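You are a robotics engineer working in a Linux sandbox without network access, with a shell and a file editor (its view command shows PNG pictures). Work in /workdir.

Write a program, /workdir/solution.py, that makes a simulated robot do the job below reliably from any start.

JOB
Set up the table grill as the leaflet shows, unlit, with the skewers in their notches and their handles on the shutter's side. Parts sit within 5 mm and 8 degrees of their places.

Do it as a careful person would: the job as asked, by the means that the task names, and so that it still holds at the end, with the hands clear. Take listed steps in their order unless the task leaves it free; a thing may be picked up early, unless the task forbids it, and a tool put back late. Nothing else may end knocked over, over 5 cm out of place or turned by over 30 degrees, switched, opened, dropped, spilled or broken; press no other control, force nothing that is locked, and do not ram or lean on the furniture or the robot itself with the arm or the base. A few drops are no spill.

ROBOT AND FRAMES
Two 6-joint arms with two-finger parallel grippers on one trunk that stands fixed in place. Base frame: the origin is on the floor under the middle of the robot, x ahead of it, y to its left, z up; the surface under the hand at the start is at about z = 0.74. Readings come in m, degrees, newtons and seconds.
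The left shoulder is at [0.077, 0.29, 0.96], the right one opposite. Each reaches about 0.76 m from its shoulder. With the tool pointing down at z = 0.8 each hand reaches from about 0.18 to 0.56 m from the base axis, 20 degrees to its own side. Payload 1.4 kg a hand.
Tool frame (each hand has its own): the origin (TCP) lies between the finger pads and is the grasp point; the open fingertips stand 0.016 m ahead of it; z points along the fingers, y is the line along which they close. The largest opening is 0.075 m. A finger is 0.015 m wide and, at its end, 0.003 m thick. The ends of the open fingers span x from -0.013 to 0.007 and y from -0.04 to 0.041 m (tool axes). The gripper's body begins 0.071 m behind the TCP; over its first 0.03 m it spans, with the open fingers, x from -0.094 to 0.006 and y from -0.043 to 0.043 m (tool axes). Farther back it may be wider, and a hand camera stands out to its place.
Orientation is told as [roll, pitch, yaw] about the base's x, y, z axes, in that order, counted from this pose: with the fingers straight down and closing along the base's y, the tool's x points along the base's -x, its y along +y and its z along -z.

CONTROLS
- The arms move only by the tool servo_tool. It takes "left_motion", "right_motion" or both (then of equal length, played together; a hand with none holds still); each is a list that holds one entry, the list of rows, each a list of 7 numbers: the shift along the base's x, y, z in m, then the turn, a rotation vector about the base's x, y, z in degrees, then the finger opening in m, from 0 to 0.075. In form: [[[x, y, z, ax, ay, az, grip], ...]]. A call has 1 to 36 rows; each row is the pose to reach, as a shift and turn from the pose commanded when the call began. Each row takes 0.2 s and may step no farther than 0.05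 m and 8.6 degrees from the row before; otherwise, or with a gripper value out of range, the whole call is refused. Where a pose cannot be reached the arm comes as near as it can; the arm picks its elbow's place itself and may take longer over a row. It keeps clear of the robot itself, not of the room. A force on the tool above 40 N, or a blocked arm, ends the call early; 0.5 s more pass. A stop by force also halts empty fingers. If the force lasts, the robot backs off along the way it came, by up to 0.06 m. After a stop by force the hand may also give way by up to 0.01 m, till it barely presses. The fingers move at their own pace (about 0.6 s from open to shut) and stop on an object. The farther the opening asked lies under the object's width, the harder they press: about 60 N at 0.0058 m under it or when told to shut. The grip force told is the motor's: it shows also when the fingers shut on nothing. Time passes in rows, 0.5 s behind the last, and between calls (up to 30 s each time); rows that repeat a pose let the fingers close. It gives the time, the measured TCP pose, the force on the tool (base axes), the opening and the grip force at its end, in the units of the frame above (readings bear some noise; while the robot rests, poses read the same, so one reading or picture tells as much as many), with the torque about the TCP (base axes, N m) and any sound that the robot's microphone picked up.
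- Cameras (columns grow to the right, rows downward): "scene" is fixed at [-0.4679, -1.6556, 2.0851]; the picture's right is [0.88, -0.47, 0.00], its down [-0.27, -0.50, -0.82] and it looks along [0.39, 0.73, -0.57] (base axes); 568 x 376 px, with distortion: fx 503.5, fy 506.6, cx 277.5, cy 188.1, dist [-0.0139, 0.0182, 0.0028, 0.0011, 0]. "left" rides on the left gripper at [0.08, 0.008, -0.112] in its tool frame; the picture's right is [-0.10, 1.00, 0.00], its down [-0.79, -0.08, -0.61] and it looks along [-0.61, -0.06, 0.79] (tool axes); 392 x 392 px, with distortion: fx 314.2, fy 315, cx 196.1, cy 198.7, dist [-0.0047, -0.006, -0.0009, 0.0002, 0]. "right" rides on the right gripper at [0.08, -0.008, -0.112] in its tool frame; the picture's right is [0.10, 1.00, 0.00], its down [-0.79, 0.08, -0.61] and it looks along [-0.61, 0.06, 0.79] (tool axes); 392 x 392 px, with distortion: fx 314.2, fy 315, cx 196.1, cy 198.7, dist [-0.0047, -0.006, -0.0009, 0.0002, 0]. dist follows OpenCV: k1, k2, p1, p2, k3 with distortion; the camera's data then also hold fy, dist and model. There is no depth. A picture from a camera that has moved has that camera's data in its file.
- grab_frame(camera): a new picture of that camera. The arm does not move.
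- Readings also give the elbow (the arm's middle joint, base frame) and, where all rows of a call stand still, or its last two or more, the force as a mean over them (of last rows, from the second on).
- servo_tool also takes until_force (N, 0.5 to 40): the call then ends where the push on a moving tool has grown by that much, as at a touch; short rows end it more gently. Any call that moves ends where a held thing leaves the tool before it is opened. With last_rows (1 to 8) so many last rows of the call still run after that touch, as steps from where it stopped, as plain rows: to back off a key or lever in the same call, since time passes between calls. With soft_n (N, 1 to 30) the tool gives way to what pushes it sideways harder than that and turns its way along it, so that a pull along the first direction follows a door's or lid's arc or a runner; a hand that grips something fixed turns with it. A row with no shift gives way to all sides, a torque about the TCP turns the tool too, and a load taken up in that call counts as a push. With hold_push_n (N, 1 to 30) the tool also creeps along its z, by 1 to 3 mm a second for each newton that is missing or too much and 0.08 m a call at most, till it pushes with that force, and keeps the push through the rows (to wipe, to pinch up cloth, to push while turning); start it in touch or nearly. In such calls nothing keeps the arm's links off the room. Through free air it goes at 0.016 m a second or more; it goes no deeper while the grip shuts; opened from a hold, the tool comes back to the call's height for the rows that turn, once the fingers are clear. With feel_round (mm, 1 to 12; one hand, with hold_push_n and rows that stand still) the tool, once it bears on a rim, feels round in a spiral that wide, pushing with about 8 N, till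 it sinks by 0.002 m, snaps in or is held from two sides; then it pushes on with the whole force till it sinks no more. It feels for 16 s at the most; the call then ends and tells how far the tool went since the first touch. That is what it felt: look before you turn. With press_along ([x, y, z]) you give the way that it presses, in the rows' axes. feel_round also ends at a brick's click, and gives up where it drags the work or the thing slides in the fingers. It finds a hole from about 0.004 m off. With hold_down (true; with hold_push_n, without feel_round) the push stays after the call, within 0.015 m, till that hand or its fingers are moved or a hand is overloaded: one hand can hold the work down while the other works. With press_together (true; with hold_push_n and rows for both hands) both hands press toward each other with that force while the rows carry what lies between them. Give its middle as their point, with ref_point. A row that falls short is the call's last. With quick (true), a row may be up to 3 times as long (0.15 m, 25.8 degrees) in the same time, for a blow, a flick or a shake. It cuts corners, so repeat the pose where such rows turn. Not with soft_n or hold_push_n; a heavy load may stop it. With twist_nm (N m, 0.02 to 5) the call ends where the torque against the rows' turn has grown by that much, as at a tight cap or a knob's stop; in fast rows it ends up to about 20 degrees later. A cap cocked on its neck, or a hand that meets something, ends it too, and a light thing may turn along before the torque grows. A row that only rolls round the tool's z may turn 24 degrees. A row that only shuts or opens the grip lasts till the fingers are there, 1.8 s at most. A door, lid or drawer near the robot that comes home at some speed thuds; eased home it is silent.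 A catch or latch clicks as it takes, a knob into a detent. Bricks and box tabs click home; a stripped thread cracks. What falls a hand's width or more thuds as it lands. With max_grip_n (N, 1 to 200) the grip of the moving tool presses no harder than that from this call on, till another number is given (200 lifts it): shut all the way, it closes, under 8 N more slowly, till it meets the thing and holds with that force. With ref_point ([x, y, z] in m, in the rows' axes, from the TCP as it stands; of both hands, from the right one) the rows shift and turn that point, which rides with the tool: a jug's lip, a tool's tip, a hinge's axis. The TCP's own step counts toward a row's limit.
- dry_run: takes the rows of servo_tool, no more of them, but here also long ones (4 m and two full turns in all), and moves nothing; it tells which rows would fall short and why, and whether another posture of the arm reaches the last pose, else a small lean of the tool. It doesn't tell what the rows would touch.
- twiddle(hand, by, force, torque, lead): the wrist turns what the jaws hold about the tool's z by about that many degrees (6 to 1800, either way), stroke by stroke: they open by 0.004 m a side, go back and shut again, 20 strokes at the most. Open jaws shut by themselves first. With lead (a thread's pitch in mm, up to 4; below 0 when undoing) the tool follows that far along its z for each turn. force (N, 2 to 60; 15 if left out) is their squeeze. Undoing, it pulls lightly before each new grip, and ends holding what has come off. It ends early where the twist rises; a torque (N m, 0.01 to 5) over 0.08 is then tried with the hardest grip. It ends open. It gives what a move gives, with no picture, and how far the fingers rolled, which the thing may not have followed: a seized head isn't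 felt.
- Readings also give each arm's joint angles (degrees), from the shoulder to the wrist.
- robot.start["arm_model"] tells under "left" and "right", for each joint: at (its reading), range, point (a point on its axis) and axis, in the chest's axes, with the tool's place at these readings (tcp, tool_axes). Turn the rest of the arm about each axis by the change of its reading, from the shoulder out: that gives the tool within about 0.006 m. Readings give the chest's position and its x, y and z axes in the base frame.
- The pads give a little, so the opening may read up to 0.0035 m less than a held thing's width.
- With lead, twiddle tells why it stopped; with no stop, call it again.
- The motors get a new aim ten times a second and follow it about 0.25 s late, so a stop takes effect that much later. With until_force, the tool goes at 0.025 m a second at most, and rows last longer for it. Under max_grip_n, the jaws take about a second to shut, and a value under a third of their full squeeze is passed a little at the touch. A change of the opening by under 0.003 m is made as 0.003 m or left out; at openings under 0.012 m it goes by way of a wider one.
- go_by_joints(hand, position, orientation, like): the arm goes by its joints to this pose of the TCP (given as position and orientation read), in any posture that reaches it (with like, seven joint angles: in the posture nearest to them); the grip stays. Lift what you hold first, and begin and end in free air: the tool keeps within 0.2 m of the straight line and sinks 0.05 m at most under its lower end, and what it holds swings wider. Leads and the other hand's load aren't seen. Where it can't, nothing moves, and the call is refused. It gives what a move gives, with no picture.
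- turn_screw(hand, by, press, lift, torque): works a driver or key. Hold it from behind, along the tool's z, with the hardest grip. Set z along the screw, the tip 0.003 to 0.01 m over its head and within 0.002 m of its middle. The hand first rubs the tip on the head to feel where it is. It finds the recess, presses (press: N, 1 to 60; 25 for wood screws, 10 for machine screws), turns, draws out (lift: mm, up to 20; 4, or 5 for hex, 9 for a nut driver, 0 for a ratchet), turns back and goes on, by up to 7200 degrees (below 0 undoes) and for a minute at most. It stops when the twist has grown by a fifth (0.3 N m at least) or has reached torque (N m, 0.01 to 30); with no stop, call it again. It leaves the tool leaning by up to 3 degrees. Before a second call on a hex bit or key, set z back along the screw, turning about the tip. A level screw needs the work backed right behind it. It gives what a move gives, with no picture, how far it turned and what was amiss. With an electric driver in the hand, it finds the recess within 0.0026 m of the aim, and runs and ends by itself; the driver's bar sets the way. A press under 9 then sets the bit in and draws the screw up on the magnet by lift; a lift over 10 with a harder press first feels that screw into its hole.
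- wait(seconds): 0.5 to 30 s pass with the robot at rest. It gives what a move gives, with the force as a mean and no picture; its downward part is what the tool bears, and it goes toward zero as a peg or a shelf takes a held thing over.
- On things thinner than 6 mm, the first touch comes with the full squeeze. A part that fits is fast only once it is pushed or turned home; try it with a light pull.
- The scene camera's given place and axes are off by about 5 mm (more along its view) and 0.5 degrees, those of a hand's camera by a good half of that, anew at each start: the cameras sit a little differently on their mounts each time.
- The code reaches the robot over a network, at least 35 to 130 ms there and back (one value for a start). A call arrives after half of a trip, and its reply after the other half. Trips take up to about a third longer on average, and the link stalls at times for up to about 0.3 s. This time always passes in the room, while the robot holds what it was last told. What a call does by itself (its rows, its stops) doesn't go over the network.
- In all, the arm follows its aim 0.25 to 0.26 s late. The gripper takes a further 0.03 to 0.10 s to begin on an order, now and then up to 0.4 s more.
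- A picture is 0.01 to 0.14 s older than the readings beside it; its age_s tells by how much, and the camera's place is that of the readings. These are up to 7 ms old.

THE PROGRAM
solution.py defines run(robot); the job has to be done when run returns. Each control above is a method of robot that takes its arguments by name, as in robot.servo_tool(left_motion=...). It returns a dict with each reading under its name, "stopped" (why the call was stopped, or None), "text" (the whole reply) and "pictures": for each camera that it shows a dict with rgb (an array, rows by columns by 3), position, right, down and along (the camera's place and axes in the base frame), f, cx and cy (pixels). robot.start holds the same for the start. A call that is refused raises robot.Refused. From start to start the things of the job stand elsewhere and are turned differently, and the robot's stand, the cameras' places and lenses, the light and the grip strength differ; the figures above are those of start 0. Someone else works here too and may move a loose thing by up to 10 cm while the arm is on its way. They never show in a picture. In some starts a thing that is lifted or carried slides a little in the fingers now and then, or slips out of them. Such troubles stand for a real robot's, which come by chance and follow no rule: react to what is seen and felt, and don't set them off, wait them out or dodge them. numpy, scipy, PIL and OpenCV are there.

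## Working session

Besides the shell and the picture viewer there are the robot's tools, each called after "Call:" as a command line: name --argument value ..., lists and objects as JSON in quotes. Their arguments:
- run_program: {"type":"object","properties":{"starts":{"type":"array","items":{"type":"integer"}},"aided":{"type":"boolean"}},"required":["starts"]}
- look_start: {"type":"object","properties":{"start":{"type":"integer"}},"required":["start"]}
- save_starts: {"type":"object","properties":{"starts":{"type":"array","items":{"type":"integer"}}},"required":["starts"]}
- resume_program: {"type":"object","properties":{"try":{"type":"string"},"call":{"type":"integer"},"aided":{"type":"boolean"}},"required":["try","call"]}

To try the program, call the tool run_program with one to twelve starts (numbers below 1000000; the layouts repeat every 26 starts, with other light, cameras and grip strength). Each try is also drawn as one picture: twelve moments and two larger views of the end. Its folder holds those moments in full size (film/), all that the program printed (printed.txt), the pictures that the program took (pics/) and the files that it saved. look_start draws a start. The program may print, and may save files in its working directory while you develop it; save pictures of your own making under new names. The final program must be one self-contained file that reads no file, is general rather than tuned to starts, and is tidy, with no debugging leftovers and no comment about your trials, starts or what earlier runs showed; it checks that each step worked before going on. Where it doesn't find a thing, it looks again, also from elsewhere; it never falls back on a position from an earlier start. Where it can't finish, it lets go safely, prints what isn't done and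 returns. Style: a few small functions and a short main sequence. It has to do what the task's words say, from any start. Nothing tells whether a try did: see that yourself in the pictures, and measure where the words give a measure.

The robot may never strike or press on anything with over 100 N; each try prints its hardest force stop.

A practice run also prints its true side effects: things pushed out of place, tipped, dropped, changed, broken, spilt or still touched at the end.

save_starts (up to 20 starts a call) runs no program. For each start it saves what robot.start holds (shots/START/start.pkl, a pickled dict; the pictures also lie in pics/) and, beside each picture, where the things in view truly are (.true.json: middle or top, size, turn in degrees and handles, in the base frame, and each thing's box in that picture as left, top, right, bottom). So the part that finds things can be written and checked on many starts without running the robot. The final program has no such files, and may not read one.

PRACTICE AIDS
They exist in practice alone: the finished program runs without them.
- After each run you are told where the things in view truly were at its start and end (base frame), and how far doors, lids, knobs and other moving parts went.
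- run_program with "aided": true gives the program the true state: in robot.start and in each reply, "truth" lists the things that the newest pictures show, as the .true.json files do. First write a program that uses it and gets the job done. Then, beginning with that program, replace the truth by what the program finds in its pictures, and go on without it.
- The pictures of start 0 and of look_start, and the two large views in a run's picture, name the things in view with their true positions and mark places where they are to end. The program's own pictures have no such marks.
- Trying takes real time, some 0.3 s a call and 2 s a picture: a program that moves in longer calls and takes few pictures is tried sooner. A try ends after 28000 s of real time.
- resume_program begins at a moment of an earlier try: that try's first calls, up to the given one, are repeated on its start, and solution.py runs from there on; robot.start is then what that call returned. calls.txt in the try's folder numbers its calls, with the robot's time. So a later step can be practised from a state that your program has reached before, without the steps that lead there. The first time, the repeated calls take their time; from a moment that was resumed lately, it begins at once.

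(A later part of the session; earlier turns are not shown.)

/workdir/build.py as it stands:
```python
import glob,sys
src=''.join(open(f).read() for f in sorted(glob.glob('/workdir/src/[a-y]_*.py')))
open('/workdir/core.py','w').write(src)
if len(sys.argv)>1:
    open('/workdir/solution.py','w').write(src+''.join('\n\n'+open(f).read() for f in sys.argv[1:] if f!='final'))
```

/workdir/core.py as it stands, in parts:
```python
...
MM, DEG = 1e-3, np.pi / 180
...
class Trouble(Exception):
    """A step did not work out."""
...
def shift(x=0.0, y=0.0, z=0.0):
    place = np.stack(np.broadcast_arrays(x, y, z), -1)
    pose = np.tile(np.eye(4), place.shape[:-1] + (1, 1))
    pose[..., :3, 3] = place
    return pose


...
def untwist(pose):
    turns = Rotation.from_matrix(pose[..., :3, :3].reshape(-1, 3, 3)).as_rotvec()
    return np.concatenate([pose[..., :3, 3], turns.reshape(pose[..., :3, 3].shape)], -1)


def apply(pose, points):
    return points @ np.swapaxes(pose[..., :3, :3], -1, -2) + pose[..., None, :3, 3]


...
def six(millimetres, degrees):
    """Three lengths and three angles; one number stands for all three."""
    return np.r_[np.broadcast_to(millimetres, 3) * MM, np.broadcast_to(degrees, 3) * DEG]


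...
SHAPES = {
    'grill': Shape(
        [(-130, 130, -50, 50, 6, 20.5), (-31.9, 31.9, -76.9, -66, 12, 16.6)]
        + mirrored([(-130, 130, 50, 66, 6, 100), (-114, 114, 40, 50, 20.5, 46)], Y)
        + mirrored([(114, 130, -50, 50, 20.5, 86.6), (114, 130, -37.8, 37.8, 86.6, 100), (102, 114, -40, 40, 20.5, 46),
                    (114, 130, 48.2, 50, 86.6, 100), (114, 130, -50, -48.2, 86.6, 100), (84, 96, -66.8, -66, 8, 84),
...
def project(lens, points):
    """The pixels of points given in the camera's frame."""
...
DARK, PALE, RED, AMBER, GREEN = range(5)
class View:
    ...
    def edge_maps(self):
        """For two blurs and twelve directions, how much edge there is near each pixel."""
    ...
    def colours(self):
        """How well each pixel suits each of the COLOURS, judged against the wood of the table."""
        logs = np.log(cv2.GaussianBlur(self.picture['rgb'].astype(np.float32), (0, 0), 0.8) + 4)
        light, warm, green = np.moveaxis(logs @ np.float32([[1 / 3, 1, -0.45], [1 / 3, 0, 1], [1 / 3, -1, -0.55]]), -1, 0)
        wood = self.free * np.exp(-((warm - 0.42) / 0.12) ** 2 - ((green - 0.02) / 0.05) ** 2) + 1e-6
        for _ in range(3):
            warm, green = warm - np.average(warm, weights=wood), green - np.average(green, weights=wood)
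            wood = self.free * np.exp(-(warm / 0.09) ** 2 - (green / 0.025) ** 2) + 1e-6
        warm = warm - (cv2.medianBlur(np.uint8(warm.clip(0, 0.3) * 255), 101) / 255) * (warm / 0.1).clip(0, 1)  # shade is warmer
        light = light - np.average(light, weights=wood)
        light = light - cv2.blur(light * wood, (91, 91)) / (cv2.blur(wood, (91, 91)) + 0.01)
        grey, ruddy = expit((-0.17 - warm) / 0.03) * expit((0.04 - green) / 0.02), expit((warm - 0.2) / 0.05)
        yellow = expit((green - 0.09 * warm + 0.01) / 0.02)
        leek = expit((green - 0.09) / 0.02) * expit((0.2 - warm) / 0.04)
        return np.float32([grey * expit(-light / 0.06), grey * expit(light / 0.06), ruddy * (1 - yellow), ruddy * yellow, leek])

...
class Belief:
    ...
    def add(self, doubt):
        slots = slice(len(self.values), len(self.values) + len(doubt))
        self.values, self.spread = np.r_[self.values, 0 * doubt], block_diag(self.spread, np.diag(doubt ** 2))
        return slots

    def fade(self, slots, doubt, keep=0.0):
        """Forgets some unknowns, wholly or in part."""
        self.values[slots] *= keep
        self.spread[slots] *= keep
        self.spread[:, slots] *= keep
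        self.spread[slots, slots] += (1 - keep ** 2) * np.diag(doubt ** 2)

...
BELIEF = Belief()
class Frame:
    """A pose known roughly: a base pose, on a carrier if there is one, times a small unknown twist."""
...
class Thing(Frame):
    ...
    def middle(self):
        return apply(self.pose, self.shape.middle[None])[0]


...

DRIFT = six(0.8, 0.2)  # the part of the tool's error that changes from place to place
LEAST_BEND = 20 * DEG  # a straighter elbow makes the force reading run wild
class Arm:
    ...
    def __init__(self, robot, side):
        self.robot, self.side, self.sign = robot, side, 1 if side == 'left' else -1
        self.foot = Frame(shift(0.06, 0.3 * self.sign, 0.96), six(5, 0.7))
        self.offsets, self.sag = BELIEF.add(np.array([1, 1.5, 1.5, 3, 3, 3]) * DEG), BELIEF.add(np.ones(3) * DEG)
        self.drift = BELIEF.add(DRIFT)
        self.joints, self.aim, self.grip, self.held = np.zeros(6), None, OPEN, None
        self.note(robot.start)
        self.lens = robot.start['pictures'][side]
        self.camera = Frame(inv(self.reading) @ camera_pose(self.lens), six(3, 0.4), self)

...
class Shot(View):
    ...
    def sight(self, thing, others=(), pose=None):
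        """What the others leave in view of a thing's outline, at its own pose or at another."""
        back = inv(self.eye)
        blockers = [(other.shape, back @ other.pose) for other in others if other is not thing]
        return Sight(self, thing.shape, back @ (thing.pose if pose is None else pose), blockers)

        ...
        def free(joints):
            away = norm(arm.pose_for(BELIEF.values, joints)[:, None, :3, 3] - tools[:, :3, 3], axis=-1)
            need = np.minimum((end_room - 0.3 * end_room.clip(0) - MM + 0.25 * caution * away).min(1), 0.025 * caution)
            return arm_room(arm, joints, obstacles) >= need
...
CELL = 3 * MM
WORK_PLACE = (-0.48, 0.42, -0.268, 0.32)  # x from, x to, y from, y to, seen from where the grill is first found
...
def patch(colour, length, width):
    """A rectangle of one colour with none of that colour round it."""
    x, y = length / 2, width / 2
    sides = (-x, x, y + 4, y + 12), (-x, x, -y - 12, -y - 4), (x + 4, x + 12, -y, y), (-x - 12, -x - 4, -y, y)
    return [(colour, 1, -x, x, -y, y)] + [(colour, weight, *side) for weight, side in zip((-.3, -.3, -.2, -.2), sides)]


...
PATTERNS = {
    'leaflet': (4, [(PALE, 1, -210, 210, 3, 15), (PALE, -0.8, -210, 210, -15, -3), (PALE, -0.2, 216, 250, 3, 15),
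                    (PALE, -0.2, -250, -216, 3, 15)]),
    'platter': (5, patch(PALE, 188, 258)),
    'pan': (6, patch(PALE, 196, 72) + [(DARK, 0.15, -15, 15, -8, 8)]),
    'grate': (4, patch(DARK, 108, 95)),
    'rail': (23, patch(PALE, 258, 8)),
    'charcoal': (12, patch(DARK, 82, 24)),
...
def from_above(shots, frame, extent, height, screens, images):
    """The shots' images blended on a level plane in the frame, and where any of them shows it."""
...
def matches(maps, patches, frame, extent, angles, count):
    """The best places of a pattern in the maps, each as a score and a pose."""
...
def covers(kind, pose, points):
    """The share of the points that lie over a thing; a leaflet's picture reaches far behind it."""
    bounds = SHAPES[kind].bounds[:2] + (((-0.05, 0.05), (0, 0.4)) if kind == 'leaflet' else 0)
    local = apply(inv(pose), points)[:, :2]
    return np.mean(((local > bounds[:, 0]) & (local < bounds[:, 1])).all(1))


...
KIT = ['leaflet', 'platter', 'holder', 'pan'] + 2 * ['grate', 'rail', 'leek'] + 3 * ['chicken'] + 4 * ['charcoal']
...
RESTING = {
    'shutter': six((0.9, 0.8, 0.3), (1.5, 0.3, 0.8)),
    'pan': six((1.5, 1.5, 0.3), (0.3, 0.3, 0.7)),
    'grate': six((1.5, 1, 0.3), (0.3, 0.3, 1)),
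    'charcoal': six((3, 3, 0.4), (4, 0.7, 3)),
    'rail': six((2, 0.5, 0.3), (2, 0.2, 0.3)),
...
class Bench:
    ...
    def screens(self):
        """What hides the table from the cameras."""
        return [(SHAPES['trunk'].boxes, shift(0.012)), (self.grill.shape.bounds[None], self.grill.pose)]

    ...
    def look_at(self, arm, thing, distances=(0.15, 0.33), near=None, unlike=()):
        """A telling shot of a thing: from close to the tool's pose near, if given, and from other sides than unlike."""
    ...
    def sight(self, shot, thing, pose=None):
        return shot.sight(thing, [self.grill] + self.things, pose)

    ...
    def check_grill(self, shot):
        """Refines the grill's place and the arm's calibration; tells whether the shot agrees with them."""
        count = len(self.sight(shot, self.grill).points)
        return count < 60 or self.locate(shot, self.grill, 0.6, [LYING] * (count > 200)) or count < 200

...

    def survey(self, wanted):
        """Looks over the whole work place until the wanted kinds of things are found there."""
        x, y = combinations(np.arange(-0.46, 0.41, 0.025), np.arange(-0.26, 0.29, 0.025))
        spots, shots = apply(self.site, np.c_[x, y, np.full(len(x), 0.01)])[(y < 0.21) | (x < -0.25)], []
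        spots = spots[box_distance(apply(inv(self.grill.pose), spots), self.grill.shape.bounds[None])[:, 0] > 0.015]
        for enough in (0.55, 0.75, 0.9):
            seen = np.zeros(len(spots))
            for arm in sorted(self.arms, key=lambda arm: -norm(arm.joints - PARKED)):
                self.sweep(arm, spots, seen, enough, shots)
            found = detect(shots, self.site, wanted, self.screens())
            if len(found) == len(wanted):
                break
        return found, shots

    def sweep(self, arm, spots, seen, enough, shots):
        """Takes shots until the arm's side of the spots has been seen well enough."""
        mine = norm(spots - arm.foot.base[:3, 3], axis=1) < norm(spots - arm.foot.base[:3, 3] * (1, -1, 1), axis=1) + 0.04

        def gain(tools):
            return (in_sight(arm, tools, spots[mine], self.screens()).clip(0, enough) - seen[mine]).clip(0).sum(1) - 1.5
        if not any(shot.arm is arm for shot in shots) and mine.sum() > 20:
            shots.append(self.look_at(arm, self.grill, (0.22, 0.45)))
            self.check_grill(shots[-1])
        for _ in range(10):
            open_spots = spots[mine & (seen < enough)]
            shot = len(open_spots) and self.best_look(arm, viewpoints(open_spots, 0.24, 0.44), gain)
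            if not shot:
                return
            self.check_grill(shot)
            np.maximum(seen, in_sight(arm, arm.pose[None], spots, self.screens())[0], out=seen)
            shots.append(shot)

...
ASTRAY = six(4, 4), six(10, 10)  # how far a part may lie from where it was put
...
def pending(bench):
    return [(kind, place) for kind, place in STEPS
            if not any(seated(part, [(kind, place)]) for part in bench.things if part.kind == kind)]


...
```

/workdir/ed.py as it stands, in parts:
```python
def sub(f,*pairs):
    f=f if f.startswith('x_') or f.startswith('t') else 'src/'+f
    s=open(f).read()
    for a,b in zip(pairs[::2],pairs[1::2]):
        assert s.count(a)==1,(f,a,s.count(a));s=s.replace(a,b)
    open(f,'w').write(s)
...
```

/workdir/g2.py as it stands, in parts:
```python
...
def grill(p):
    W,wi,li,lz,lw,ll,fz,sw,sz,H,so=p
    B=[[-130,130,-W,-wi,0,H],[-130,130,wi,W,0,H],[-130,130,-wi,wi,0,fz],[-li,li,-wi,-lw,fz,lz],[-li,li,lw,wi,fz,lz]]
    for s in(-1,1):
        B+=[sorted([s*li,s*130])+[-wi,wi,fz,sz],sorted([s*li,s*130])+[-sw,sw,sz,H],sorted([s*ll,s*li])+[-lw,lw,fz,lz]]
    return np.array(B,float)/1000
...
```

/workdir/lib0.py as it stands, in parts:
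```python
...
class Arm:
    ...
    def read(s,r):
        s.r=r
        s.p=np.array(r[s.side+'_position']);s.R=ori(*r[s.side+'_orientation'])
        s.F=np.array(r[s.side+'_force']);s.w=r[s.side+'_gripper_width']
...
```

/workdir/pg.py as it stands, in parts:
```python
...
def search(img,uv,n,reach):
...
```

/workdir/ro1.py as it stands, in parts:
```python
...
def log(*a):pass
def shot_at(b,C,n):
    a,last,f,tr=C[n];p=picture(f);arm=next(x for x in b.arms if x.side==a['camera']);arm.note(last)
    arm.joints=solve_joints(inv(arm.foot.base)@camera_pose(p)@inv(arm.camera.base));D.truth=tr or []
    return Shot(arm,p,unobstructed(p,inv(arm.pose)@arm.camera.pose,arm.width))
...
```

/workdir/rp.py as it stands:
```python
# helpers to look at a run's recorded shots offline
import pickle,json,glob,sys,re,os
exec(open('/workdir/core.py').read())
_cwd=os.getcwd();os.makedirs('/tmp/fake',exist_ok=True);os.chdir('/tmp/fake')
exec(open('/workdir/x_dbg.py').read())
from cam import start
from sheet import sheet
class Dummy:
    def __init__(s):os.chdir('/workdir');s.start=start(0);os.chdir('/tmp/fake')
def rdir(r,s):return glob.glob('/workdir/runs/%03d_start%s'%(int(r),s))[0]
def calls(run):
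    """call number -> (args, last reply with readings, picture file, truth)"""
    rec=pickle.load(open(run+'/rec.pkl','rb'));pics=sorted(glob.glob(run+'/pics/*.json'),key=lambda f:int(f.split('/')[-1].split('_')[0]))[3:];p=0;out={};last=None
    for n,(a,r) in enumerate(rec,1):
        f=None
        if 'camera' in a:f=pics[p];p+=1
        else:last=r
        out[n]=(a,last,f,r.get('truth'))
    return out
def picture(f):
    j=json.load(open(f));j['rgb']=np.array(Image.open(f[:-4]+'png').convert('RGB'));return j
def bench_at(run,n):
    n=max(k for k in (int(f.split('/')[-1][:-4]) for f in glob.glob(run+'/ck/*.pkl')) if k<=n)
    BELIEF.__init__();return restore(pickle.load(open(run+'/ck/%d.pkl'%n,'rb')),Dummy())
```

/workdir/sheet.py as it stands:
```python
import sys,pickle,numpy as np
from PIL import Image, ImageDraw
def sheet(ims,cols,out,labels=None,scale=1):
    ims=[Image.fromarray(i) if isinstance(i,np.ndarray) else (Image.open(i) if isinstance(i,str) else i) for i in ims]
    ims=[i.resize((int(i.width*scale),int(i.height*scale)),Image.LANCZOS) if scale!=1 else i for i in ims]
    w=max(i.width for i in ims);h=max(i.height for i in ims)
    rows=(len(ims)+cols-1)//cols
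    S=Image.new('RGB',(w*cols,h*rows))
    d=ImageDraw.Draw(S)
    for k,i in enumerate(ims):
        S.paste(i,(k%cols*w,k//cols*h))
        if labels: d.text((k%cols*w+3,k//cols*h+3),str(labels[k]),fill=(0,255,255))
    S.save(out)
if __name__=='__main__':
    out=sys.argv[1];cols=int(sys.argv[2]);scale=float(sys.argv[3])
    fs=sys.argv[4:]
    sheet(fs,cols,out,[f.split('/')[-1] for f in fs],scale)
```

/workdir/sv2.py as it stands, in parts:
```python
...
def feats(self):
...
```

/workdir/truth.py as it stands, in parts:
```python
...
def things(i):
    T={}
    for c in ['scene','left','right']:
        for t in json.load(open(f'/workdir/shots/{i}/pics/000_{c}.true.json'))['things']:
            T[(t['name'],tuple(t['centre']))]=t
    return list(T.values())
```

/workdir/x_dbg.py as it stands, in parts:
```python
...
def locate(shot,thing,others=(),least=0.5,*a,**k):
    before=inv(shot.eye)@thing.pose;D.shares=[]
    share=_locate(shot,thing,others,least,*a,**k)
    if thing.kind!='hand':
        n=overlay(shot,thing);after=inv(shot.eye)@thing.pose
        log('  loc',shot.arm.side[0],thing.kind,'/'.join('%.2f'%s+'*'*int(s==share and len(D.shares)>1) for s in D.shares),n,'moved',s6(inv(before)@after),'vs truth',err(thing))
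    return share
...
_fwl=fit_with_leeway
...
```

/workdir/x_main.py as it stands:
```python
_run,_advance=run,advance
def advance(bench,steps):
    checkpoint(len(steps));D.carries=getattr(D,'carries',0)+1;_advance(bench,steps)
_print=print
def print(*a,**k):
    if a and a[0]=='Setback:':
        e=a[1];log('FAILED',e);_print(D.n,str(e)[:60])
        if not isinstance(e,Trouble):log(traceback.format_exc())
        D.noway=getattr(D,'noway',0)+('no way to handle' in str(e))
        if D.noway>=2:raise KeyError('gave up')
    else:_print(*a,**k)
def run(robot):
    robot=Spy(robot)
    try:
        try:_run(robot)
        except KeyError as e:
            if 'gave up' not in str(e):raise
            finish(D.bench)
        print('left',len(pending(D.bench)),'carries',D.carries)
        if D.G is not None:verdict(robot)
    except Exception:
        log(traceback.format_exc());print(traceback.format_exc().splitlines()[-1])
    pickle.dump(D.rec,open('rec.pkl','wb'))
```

```bash
cd /workdir && cat > sv3.py <<'E'
exec(open('/workdir/sv2.py').read().split("if __name__")[0])
def col(k):
    def f(shot):
        if not hasattr(shot,'ft'):shot.ft=feats(shot)[:3]
        light,warm,green=shot.ft
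        grey, ruddy = expit((-0.17 + k*abs(light).clip(0,.9) - warm) / 0.03) * expit((0.04 - green) / 0.02), expit((warm - 0.2) / 0.05)
        return np.float32([grey * expit(-light / 0.06), grey * expit(light / 0.06)])
    return f
KS=(0,.08,.14,.2);ALL={}
for run in sorted(glob.glob('/workdir/runs/0[12]*')):
    if not os.path.exists(run+'/rec.pkl') or not glob.glob(run+'/ck/*.pkl'):continue
    try:
        hi=min(int(f.split('/')[-1][:-4]) for f in glob.glob(run+'/ck/*.pkl'));C=calls(run);b=bench_at(run,hi)
    except Exception as e:print(run,e);continue
    if b.site is None:b.site=b.grill.pose
    shots=[shot_at(b,C,n) for n in range(10,min(hi,44)+1) if C[n][2]]
    tr={}
    for n in range(1,hi+1):
        for t in C[n][3] or []:tr[t['name'],tuple(np.round(t['centre'],3))]=t
    for k in KS:
        found=[]
        for kind in ('leaflet','platter','pan','grate','rail','charcoal'):
            height,patches=PATTERNS[kind];maps,seen=from_above(shots,b.site,WORK_PLACE,height*MM,b.screens(),col(k))
            angles = np.zeros(1) if kind == 'leaflet' else np.arange(0, 180, 3) * DEG
            if kind == 'leaflet':maps[..., :int((0.14 - WORK_PLACE[2]) / CELL)] = 0
            sc=[]
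            for score,pose in matches(maps,patches,b.site,WORK_PLACE,angles,30):
                points = apply(pose, SHAPES[kind].skin * (0.8, 0.5, 1))
                if not any(covers(*o,points)>.15 for o in found):
                    sc.append(score)
                    if len(sc)>KIT.count(kind):break
                    found.append((kind,pose))
            sc+=[0]*5;ALL.setdefault((kind,k),[]).append((sc[KIT.count(kind)-1],sc[KIT.count(kind)],run[14:]))
for (kind,k),v in sorted(ALL.items()):
    print(kind,k,'weakest',[('%.2f'%a,r[9:]) for a,_,r in sorted(v)[:3]],'med %.2f'%np.median([a for a,_,_ in v]),'false',[('%.2f'%a,r[9:]) for _,a,r in sorted(v,key=lambda x:-x[1])[:3]])
print(len(v))
E
OMP_NUM_THREADS=1 timeout 570 python sv3.py 2>&1 | tr -d "'" | cut -c1-170
```

```text
Traceback (most recent call last):
  File "/workdir/sv3.py", line 1, in <module>
    exec(open(/workdir/sv2.py).read().split("if __name__")[0])
    ~~~~^^^^^^^^^^^^^^^^^^^^^^^^^^^^^^^^^^^^^^^^^^^^^^^^^^^^^^^^
  File "<string>", line 2
    exec(open(/workdir/ro1.py).read().split("
                                              ^
SyntaxError: unterminated string literal (detected at line 2)
```

```bash
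cd /workdir && sed -i "1s/.*/exec(open('\/workdir\/sv2.py').read().split('\\\\nif __name__')[0])/" sv3.py && head -1 sv3.py && OMP_NUM_THREADS=1 timeout 570 python sv3.py 2>&1 | tr -d "'" | cut -c1-170
```

```text
exec(open('/workdir/sv2.py').read().split('\nif __name__')[0])
Traceback (most recent call last):
  File "/workdir/sv3.py", line 25, in <module>
    if kind == leaflet:maps[..., :int((0.14 - WORK_PLACE[2]) / CELL)] = 0
                         ~~~~^^^^^^^^^^^^^^^^^^^^^^^^^^^^^^^^^^^^^^^^^^
TypeError: numpy.float32 object does not support item assignment
```

```bash
cd /workdir && sed -i "s/^    tr={}$/    if len(shots)<8:continue\n    tr={}/" sv3.py && OMP_NUM_THREADS=1 timeout 570 python sv3.py 2>&1 | tr -d "'" | cut -c1-170
```

```text
charcoal 0 weakest [(0.00, 94), (0.31, 86), (0.43, 101)] med 0.62 false [(0.41, 101), (0.12, 74), (0.00, 0)]
charcoal 0.08 weakest [(0.00, 94), (0.36, 86), (0.46, 101)] med 0.70 false [(0.45, 101), (0.20, 91), (0.17, 41)]
charcoal 0.14 weakest [(0.40, 86), (0.47, 94), (0.49, 101)] med 0.73 false [(0.47, 101), (0.22, 91), (0.21, 41)]
charcoal 0.2 weakest [(0.43, 86), (0.53, 101), (0.58, 94)] med 0.75 false [(0.48, 101), (0.26, 102), (0.24, 41)]
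grate 0 weakest [(0.50, 101), (0.56, 94), (0.60, 91)] med 0.67 false [(0.19, 45), (0.18, 50), (0.18, 6)]
grate 0.08 weakest [(0.57, 101), (0.67, 94), (0.70, 91)] med 0.77 false [(0.22, 45), (0.21, 81), (0.21, 50)]
grate 0.14 weakest [(0.60, 101), (0.73, 94), (0.76, 91)] med 0.83 false [(0.24, 81), (0.23, 45), (0.23, 50)]
grate 0.2 weakest [(0.61, 101), (0.78, 94), (0.80, 91)] med 0.87 false [(0.26, 81), (0.25, 45), (0.24, 50)]
leaflet 0 weakest [(0.25, 51), (0.51, 47), (0.54, 101)] med 0.76 false [(0.46, 44), (0.46, 43), (0.46, 69)]
leaflet 0.08 weakest [(0.28, 51), (0.55, 47), (0.57, 101)] med 0.82 false [(0.47, 44), (0.46, 43), (0.46, 69)]
leaflet 0.14 weakest [(0.29, 51), (0.56, 47), (0.58, 101)] med 0.85 false [(0.47, 44), (0.46, 69), (0.46, 43)]
leaflet 0.2 weakest [(0.30, 51), (0.57, 47), (0.59, 101)] med 0.87 false [(0.47, 101), (0.47, 44), (0.46, 69)]
pan 0 weakest [(0.21, 94), (0.70, 33), (0.77, 101)] med 0.92 false [(0.55, 101), (0.36, 51), (0.27, 46)]
pan 0.08 weakest [(0.31, 94), (0.72, 33), (0.78, 101)] med 0.92 false [(0.57, 101), (0.42, 51), (0.17, 94)]
pan 0.14 weakest [(0.72, 33), (0.78, 101), (0.89, 65)] med 0.92 false [(0.58, 101), (0.44, 51), (0.18, 94)]
pan 0.2 weakest [(0.72, 33), (0.78, 101), (0.89, 65)] med 0.92 false [(0.59, 101), (0.45, 51), (0.30, 35)]
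platter 0 weakest [(0.28, 94), (0.46, 86), (0.52, 81)] med 0.60 false [(0.30, 51), (0.29, 42), (0.29, 93)]
platter 0.08 weakest [(0.28, 94), (0.52, 86), (0.54, 33)] med 0.63 false [(0.30, 51), (0.30, 93), (0.30, 42)]
platter 0.14 weakest [(0.28, 94), (0.54, 86), (0.54, 60)] med 0.64 false [(0.30, 51), (0.30, 93), (0.30, 42)]
platter 0.2 weakest [(0.32, 94), (0.54, 60), (0.55, 33)] med 0.64 false [(0.30, 51), (0.30, 93), (0.30, 42)]
rail 0 weakest [(0.47, 0), (0.62, 94), (0.70, 91)] med 0.77 false [(0.51, 83), (0.50, 60), (0.49, 101)]
rail 0.08 weakest [(0.48, 0), (0.68, 94), (0.72, 91)] med 0.79 false [(0.55, 83), (0.52, 101), (0.51, 36)]
rail 0.14 weakest [(0.49, 0), (0.70, 94), (0.72, 91)] med 0.80 false [(0.56, 83), (0.54, 101), (0.52, 36)]
rail 0.2 weakest [(0.49, 0), (0.71, 94), (0.73, 89)] med 0.80 false [(0.57, 83), (0.55, 101), (0.53, 36)]
31
```

```bash
cd /workdir && cat > ph1.py <<'E'
exec(open('/workdir/ro1.py').read().split("\nif __name__")[0])
res={}
for run in sorted(glob.glob('/workdir/runs/02[2-4]*')):
    if not os.path.exists(run+'/rec.pkl'):continue
    C=calls(run);T=open(run+'/log.txt').read()
    for seg in T.split('CHECKPOINT')[:-1]:
        m=re.search(r'\[(\d+)\]\s+inspected (charcoal|chicken|leek|grate|rail) ',seg)
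        if not m:continue
        ns=[int(x) for x in re.findall(r'\[(\d+)\]\s+inspect ',seg)][-3:]
        if len(ns)<2:continue
        b=bench_at(run,int(m[1]));shots=[shot_at(b,C,n) for n in ns]
        for sh in shots:b.check_grill(sh)
        kind=m[2]
        for k,place in pending(b):
            if k!=kind or any(t.carrier is b.grill and t.kind==k and norm(t.base[:3,3]-place[:3,3])<.03 for t in b.things):continue
            part=Thing(kind,place,RESTING[kind],b.grill);S=[b.sight(sh,part) for sh in shots]
            if min(len(s.points) for s in S)<30:continue
            res.setdefault((kind,len(ns),'empty'),[]).append(_fwl(S,np.diag(RESTING[kind]**2),ASTRAY)[2])
        x=re.findall(r'inspect \w+ (\d\.\d+)',seg)[-1];res.setdefault((kind,len(ns),'real'),[]).append(float(x))
for k,v in sorted(res.items()):print(k,len(v),np.round(np.percentile(v,[0,5,50,95,100])*100))
E
OMP_NUM_THREADS=1 timeout 570 python ph1.py 2>&1 | tail -20
```

```text
('charcoal', 2, 'empty') 21 [66. 69. 81. 92. 98.]
('charcoal', 2, 'real') 36 [76. 82. 87. 94. 97.]
('charcoal', 3, 'empty') 2 [73. 73. 73. 74. 74.]
('charcoal', 3, 'real') 16 [76. 78. 84. 92. 93.]
('chicken', 2, 'empty') 9 [42. 43. 52. 56. 56.]
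('chicken', 2, 'real') 16 [66. 76. 84. 88. 89.]
('chicken', 3, 'real') 2 [84. 84. 86. 88. 88.]
('grate', 2, 'empty') 1 [42. 42. 42. 42. 42.]
('grate', 2, 'real') 2 [72. 72. 74. 76. 76.]
('grate', 3, 'empty') 1 [42. 42. 42. 42. 42.]
('grate', 3, 'real') 1 [84. 84. 84. 84. 84.]
('leek', 2, 'empty') 4 [46. 47. 58. 70. 71.]
('leek', 2, 'real') 16 [81. 83. 87. 91. 91.]
('rail', 2, 'real') 2 [70. 70. 72. 73. 73.]
```

```bash
cd /workdir && grep -h "inspect charcoal" runs/024_start93/log.txt | head -4 | cut -c1-40; python - <<'E'
import re,glob
from sheet import sheet
from PIL import Image
fs=[];lb=[]
for r in ['024_start93','024_start94','024_start115','023_start79']:
    T=open('runs/%s/log.txt'%r).read();ns=[int(x) for x in re.findall(r'\[(\d+)\]\s+inspect charcoal',T)]
    for n in ns[:4][::1][:4]:
        f='runs/%s/ov/%03d.jpg'%(r,n)
        if glob.glob(f):fs.append(f);lb.append(n)
fs=fs[:12]
sheet([Image.open(f).resize((400,400),Image.LANCZOS) for f in fs],4,'view/a.png',lb)
E
```

```text
[259]   inspect charcoal 0.88 (-0.7 1.0 
[261]   inspect charcoal 0.86 (-0.1 1.2 
[287]   inspect charcoal 0.92 (-0.8 -6.4
[289]   inspect charcoal 0.90 (2.2 -1.0 
```

View /workdir/view/a.png

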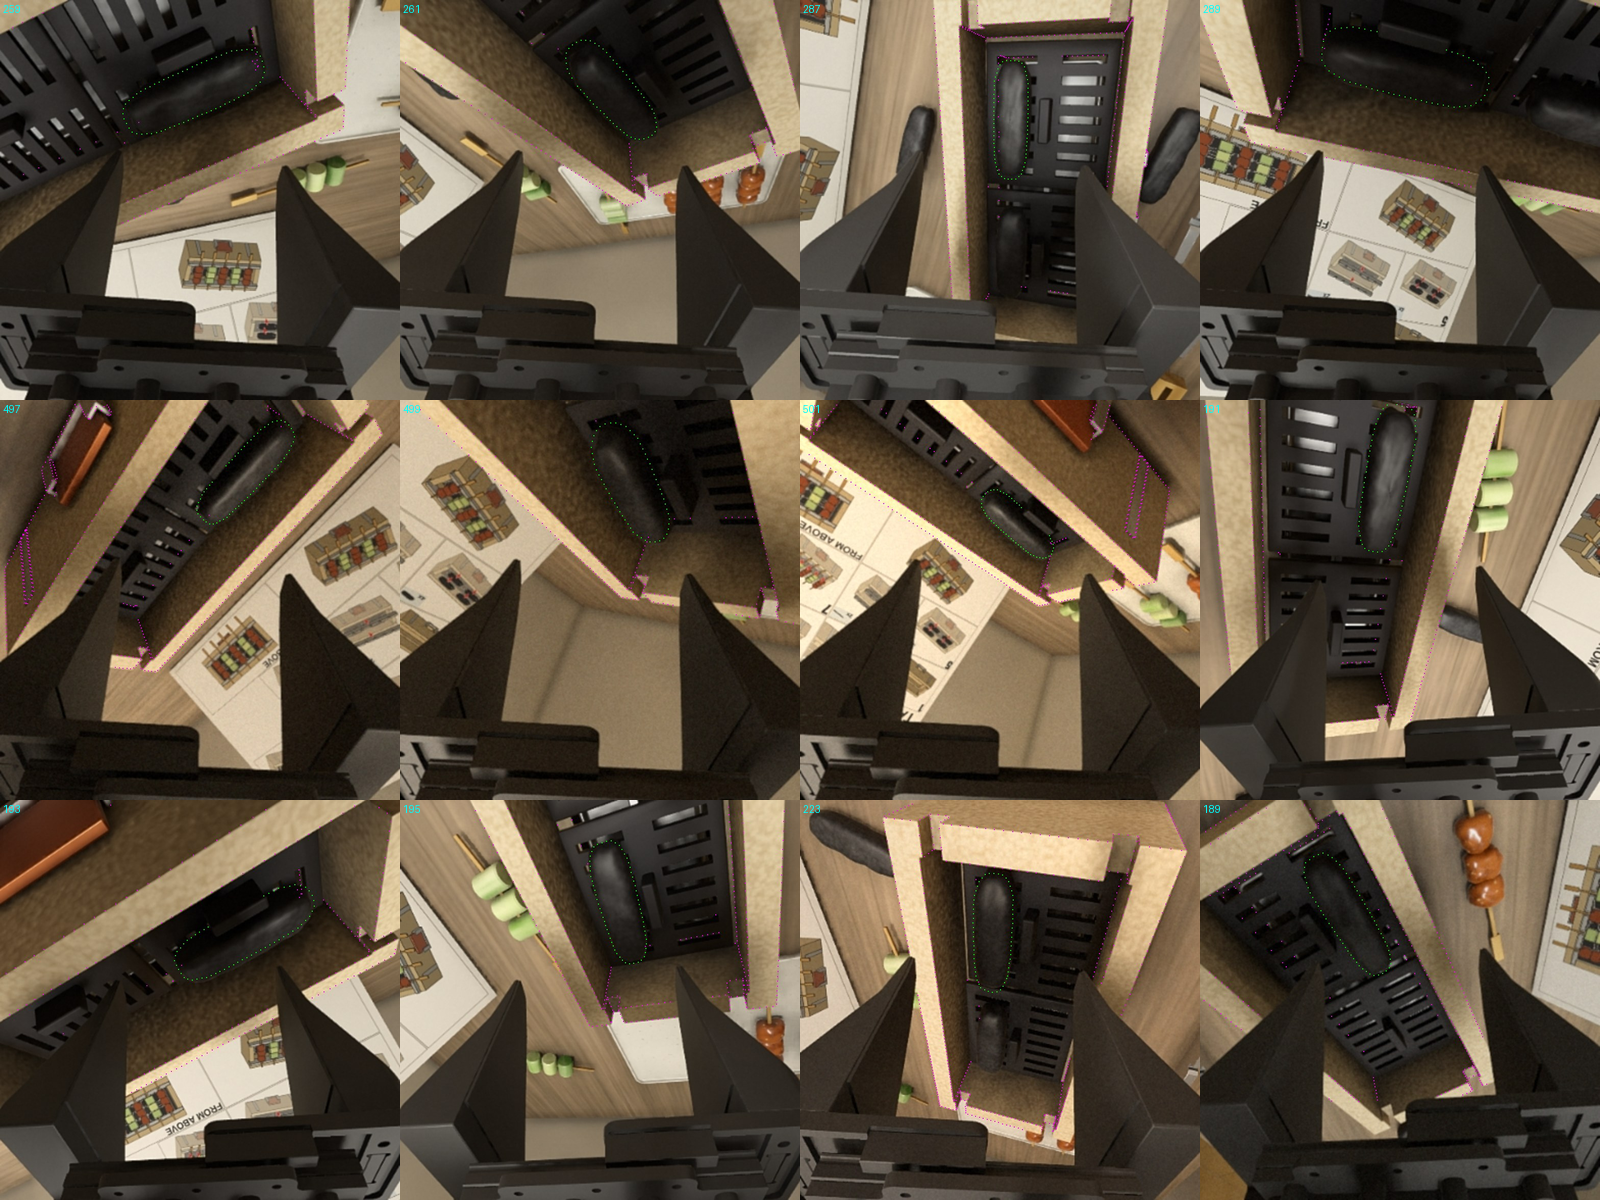

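```bash
cd /workdir && cat ed.py && cat > /tmp/e.py <<'E'
from ed import *
sub('b_see',"grey, ruddy = expit((-0.17 - warm) / 0.03) * expit((0.04 - green) / 0.02), expit((warm - 0.2) / 0.05)\n        yellow = expit((green - 0.09 * warm + 0.01) / 0.02)",
"grey = expit((0.17 * np.minimum(abs(light), 0.9) - 0.17 - warm) / 0.03) * expit((0.04 - green) / 0.02)\n        ruddy, yellow = expit((warm - 0.2) / 0.05), expit((green - 0.09 * warm + 0.01) / 0.02)")
sub('e_find',"""    'platter': (5, patch(PALE, 188, 258)),
    'pan': (6, patch(PALE, 196, 72) + [(DARK, 0.15, -15, 15, -8, 8)]),
""","""    'pan': (6, patch(PALE, 196, 72) + [(DARK, 0.15, -15, 15, -8, 8)]),
    'platter': (5, patch(PALE, 188, 258)),
""")
sub('c_arm',"""        self.foot = Frame(shift(0.06, 0.3 * self.sign, 0.96), six(5, 0.7))
        self.offsets, self.sag = BELIEF.add(np.array([1, 1.5, 1.5, 3, 3, 3]) * DEG), BELIEF.add(np.ones(3) * DEG)
        self.drift = BELIEF.add(DRIFT)
""","""        self.foot = Frame(shift(0.06, 0.3 * self.sign, 0.96), six(5, 0.7))
        self.offsets, self.sag, self.drift = map(BELIEF.add, (OFFSETS, np.ones(3) * DEG, DRIFT))
""")
sub('c_arm',"DRIFT = six(","OFFSETS = np.array([1, 1.5, 1.5, 3, 3, 3]) * DEG  # how far the joints may be from their readings\nDRIFT = six(")
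sub('f_bench',"""        if not any(shot.arm is arm for shot in shots) and mine.sum() > 20:
            shots.append(self.look_at(arm, self.grill, (0.22, 0.45)))
            self.check_grill(shots[-1])
""","""        if not any(shot.arm is arm for shot in shots) and mine.sum() > 20:
            shots.append(self.calibrate(arm))
""")
sub('f_bench',"""    def survey(self, wanted):""",'''    def calibrate(self, arm):
        """The last of two shots of the grill that agree; while they do not, the arm's errors are learnt afresh."""
        for _ in range(4):
            before = BELIEF.values.copy(), BELIEF.spread.copy()
            if all(self.locate(shot := self.look_at(arm, self.grill, (0.22, 0.45)), self.grill, 0.68) for _ in range(2)):
                return shot
            BELIEF.values, BELIEF.spread = before
            BELIEF.fade(arm.offsets, OFFSETS)
        raise Trouble('the %s camera does not see the grill where it is' % arm.side)

    def survey(self, wanted):''')
E
PYTHONPATH=. python /tmp/e.py && python build.py x_dbg.py x_main.py && cat > ph2.py <<'E'
exec(open('/workdir/ro1.py').read().split("\nif __name__")[0])
def covered(b,shot,T):
    """Where the shot lacks the edges of the grates' slots."""
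    expected=np.zeros(shot.free.shape,np.float32)
    for g in [t for t in b.things if t.kind=='grate']:
        s=b.sight(shot,g);k=(abs(s.points[:,Y])>11*MM)&(abs(s.points[:,Y])<39*MM)&(s.points[:,Z]>4*MM)
        c,r=np.rint(project(shot.picture,apply(s.pose,s.points[k]))).astype(int).T;expected[r,c]=1
    strength=np.max(shot.edge_maps[1],0)
    v=expected*(1-strength/T).clip(-1,1)
    return (cv2.GaussianBlur(v,(0,0),4)/(cv2.GaussianBlur(expected,(0,0),4)+.004))[None]
ims=[];lb=[];out=[]
for run in sorted(glob.glob('/workdir/runs/02[2-4]*')):
    if not os.path.exists(run+'/rec.pkl'):continue
    C=calls(run);T=open(run+'/log.txt').read()
    for seg in T.split('CHECKPOINT')[:-1]:
        m=re.search(r'\[(\d+)\]\s+inspected (charcoal) ',seg)
        if not m:continue
        ns=[int(x) for x in re.findall(r'\[(\d+)\]\s+inspect ',seg)][-3:]
        b=bench_at(run,int(m[1]));shots=[shot_at(b,C,n) for n in ns]
        for sh in shots:b.check_grill(sh)
        ch=[t for t in b.things if t.kind=='charcoal' and t.carrier is b.grill]
        if not ch:continue
        part=min(ch,key=lambda t:sum(norm(project(sh.picture,apply(inv(sh.eye),t.middle[None]))[0]-(196,110)) for sh in shots));b.things.remove(part)
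        ext=(-.12,.12,-.06,.06);r=[]
        for thr in (70,110):
            maps,seen=from_above(shots,b.grill.pose,ext,.063,[(b.grill.shape.cores,b.grill.pose)],lambda s:covered(b,s,thr))
            ms=matches(maps,[(0,1,-41,41,-11,11)],b.grill.pose,ext,np.arange(0,180,5)*DEG,8)
            d=untwist(inv(part.pose)@ms[0][1]);other=[s for s,p in ms if norm((p-part.pose)[:2,3])>.035]+[0]
            r+=[ms[0][0],other[0],norm(d[:2])*1000,(d[5]/DEG+90)%180-90]
        out.append(r)
        if len(ims)<24:ims.append(Image.fromarray(np.uint8((maps[0].T[::-1]*127+128).clip(0,255))).convert('RGB').resize((400,200)));lb.append(run[18:]+':'+m[1])
out=np.array(out);np.set_printoptions(precision=2)
print(len(out));print(np.percentile(abs(out),[0,5,25,50,75,95,100],axis=0))
sheet(ims,4,'/workdir/view/a.png',lb)
E
OMP_NUM_THREADS=1 timeout 570 python ph2.py 2>&1 | tail -20
```

```text
def sub(f,*pairs):
    f=f if f.startswith('x_') or f.startswith('t') else 'src/'+f
    s=open(f).read()
    for a,b in zip(pairs[::2],pairs[1::2]):
        assert s.count(a)==1,(f,a,s.count(a));s=s.replace(a,b)
    open(f,'w').write(s)
def cut(f,a,b,new):
    f=f if f.startswith('x_') or f.startswith('t') else 'src/'+f
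    s=open(f).read();assert s.count(a)==1,(f,a,s.count(a));i=s.index(a);j=s.index(b,i+1) if b else len(s)
    open(f,'w').write(s[:i]+new+s[j:])
python3.13: can't open file '/workdir/ph2.py': [Errno 2] No such file or directoryTraceback (most recent call last):
  File "/tmp/e.py", line 2, in <module>
    sub('b_see',"grey, ruddy = expit((-0.17 - warm) / 0.03) * expit((0.04 - green) / 0.02), expit((warm - 0.2) / 0.05)\n        yellow = expit((green - 0.09 * warm + 0.01) / 0.02)",
    ~~~^^^^^^^^^^^^^^^^^^^^^^^^^^^^^^^^^^^^^^^^^^^^^^^^^^^^^^^^^^^^^^^^^^^^^^^^^^^^^^^^^^^^^^^^^^^^^^^^^^^^^^^^^^^^^^^^^^^^^^^^^^^^^^^^^^^^^^^^^^^^^^^^^^^^^^^^^^^^^^^^^^^^^^^^^^^^^^
    "grey = expit((0.17 * np.minimum(abs(light), 0.9) - 0.17 - warm) / 0.03) * expit((0.04 - green) / 0.02)\n        ruddy, yellow = expit((warm - 0.2) / 0.05), expit((green - 0.09 * warm + 0.01) / 0.02)")
    ^^^^^^^^^^^^^^^^^^^^^^^^^^^^^^^^^^^^^^^^^^^^^^^^^^^^^^^^^^^^^^^^^^^^^^^^^^^^^^^^^^^^^^^^^^^^^^^^^^^^^^^^^^^^^^^^^^^^^^^^^^^^^^^^^^^^^^^^^^^^^^^^^^^^^^^^^^^^^^^^^^^^^^^^^^^^^^^^^^^^^^^^^^^^^^^^^^^^^^^^^
  File "/workdir/ed.py", line 3, in sub
    s=open(f).read()
      ~~~~^^^
FileNotFoundError: [Errno 2] No such file or directory: 'src/b_see'
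```

View /workdir/view/a.png

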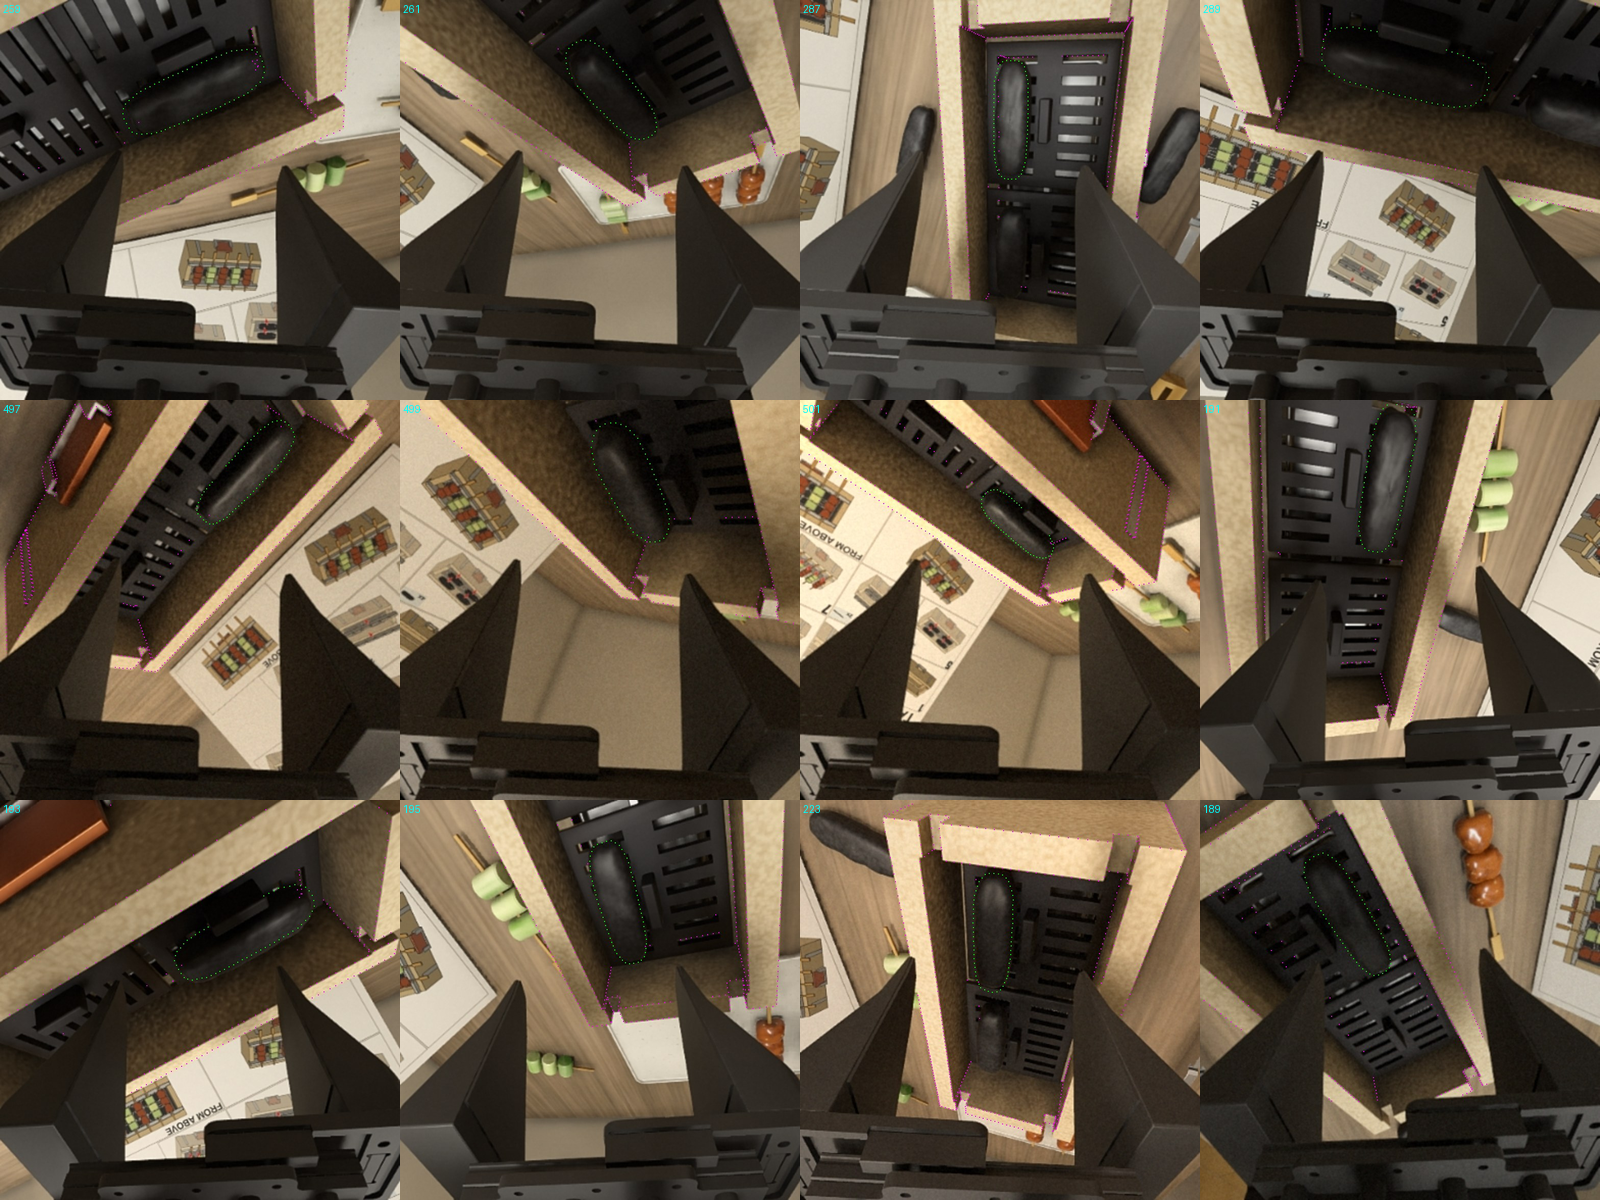

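```bash
cd /workdir && sed -i "s/else 'src\/'+f$/else 'src\/'+f.removesuffix('.py')+'.py'/" ed.py && PYTHONPATH=. python /tmp/e.py && python build.py x_dbg.py x_main.py; cat > ph2.py <<'E'
exec(open('/workdir/ro1.py').read().split("\nif __name__")[0])
def covered(b,shot,T):
    """Where the shot lacks the edges of the grates' slots."""
    expected=np.zeros(shot.free.shape,np.float32)
    for g in [t for t in b.things if t.kind=='grate']:
        s=b.sight(shot,g);k=(abs(s.points[:,Y])>11*MM)&(abs(s.points[:,Y])<39*MM)&(s.points[:,Z]>4*MM)
        c,r=np.rint(project(shot.picture,apply(s.pose,s.points[k]))).astype(int).T;expected[r,c]=1
    strength=np.max(shot.edge_maps[1],0)
    v=np.float32(expected*(1-strength/T).clip(-1,1))
    return (cv2.GaussianBlur(v,(0,0),4)/(cv2.GaussianBlur(expected,(0,0),4)+.004))[None]
ims=[];lb=[];out=[]
for run in sorted(glob.glob('/workdir/runs/02[2-4]*')):
    if not os.path.exists(run+'/rec.pkl'):continue
    C=calls(run);T=open(run+'/log.txt').read()
    for seg in T.split('CHECKPOINT')[:-1]:
        m=re.search(r'\[(\d+)\]\s+inspected (charcoal) ',seg)
        if not m:continue
        ns=[int(x) for x in re.findall(r'\[(\d+)\]\s+inspect ',seg)][-3:]
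        b=bench_at(run,int(m[1]));shots=[shot_at(b,C,n) for n in ns]
        for sh in shots:b.check_grill(sh)
        ch=[t for t in b.things if t.kind=='charcoal' and t.carrier is b.grill]
        if not ch:continue
        part=min(ch,key=lambda t:sum(norm(project(sh.picture,apply(inv(sh.eye),t.middle[None]))[0]-(196,110)) for sh in shots));b.things.remove(part)
        ext=(-.12,.12,-.06,.06);r=[]
        for thr in (70,110):
            maps,seen=from_above(shots,b.grill.pose,ext,.063,[(b.grill.shape.cores,b.grill.pose)],lambda s:covered(b,s,thr))
            ms=matches(maps,[(0,1,-41,41,-11,11)],b.grill.pose,ext,np.arange(0,180,5)*DEG,8)
            d=untwist(inv(part.pose)@ms[0][1]);other=[s for s,p in ms if norm((p-part.pose)[:2,3])>.035]+[0]
            r+=[ms[0][0],other[0],norm(d[:2])*1000,(d[5]/DEG+90)%180-90]
        out.append(r)
        if len(ims)<24:ims.append(Image.fromarray(np.uint8((maps[0].T[::-1]*127+128).clip(0,255))).convert('RGB').resize((400,200)));lb.append(run[18:]+':'+m[1])
out=np.array(out);np.set_printoptions(precision=2)
print(len(out));print(np.percentile(abs(out),[0,5,25,50,75,95,100],axis=0))
sheet(ims,4,'/workdir/view/b.png',lb)
E
OMP_NUM_THREADS=1 timeout 570 python ph2.py 2>&1 | tail -20
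```

```text
59
[[  0.     0.     9.1    0.54   0.01   0.     4.53   0.27]
 [  0.     0.    27.75   1.84   0.01   0.     6.11   0.43]
 [  0.     0.    61.8    9.13   0.05   0.02   9.33   1.03]
 [  0.     0.    91.81  19.63   0.08   0.04  13.69   3.49]
 [  0.01   0.01 136.65  45.88   0.12   0.06  99.57  17.9 ]
 [  0.04   0.03 176.23  82.25   0.16   0.11 156.63  69.5 ]
 [  0.09   0.09 184.98  88.32   0.23   0.15 184.8   87.27]]
```

```bash
cd /workdir && python - <<'E'
s=open('ph2.py').read()
s=s.replace("""    strength=np.max(shot.edge_maps[1],0)
""","""    g=cv2.GaussianBlur(shot.tones.mean(-1),(0,0),.8);strength=cv2.morphologyEx(g,cv2.MORPH_GRADIENT,np.ones((5,5)))
""").replace("for thr in (70,110)","for thr in (.5,.8)")
open('ph2.py','w').write(s)
E
OMP_NUM_THREADS=1 timeout 570 python ph2.py 2>&1 | tail -20
```

```text
59
[[  0.     0.    19.08   0.65   0.     0.     8.24   0.31]
 [  0.     0.    44.69   1.42   0.     0.    11.13   0.64]
 [  0.     0.    78.12   6.56   0.     0.    42.74   4.7 ]
 [  0.     0.   132.85  19.69   0.02   0.01  91.43  19.1 ]
 [  0.     0.   165.68  40.64   0.04   0.03 165.89  72.8 ]
 [  0.02   0.02 186.04  86.7    0.09   0.07 176.53  86.32]
 [  0.05   0.05 194.01  89.46   0.13   0.1  194.01  88.32]]
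```

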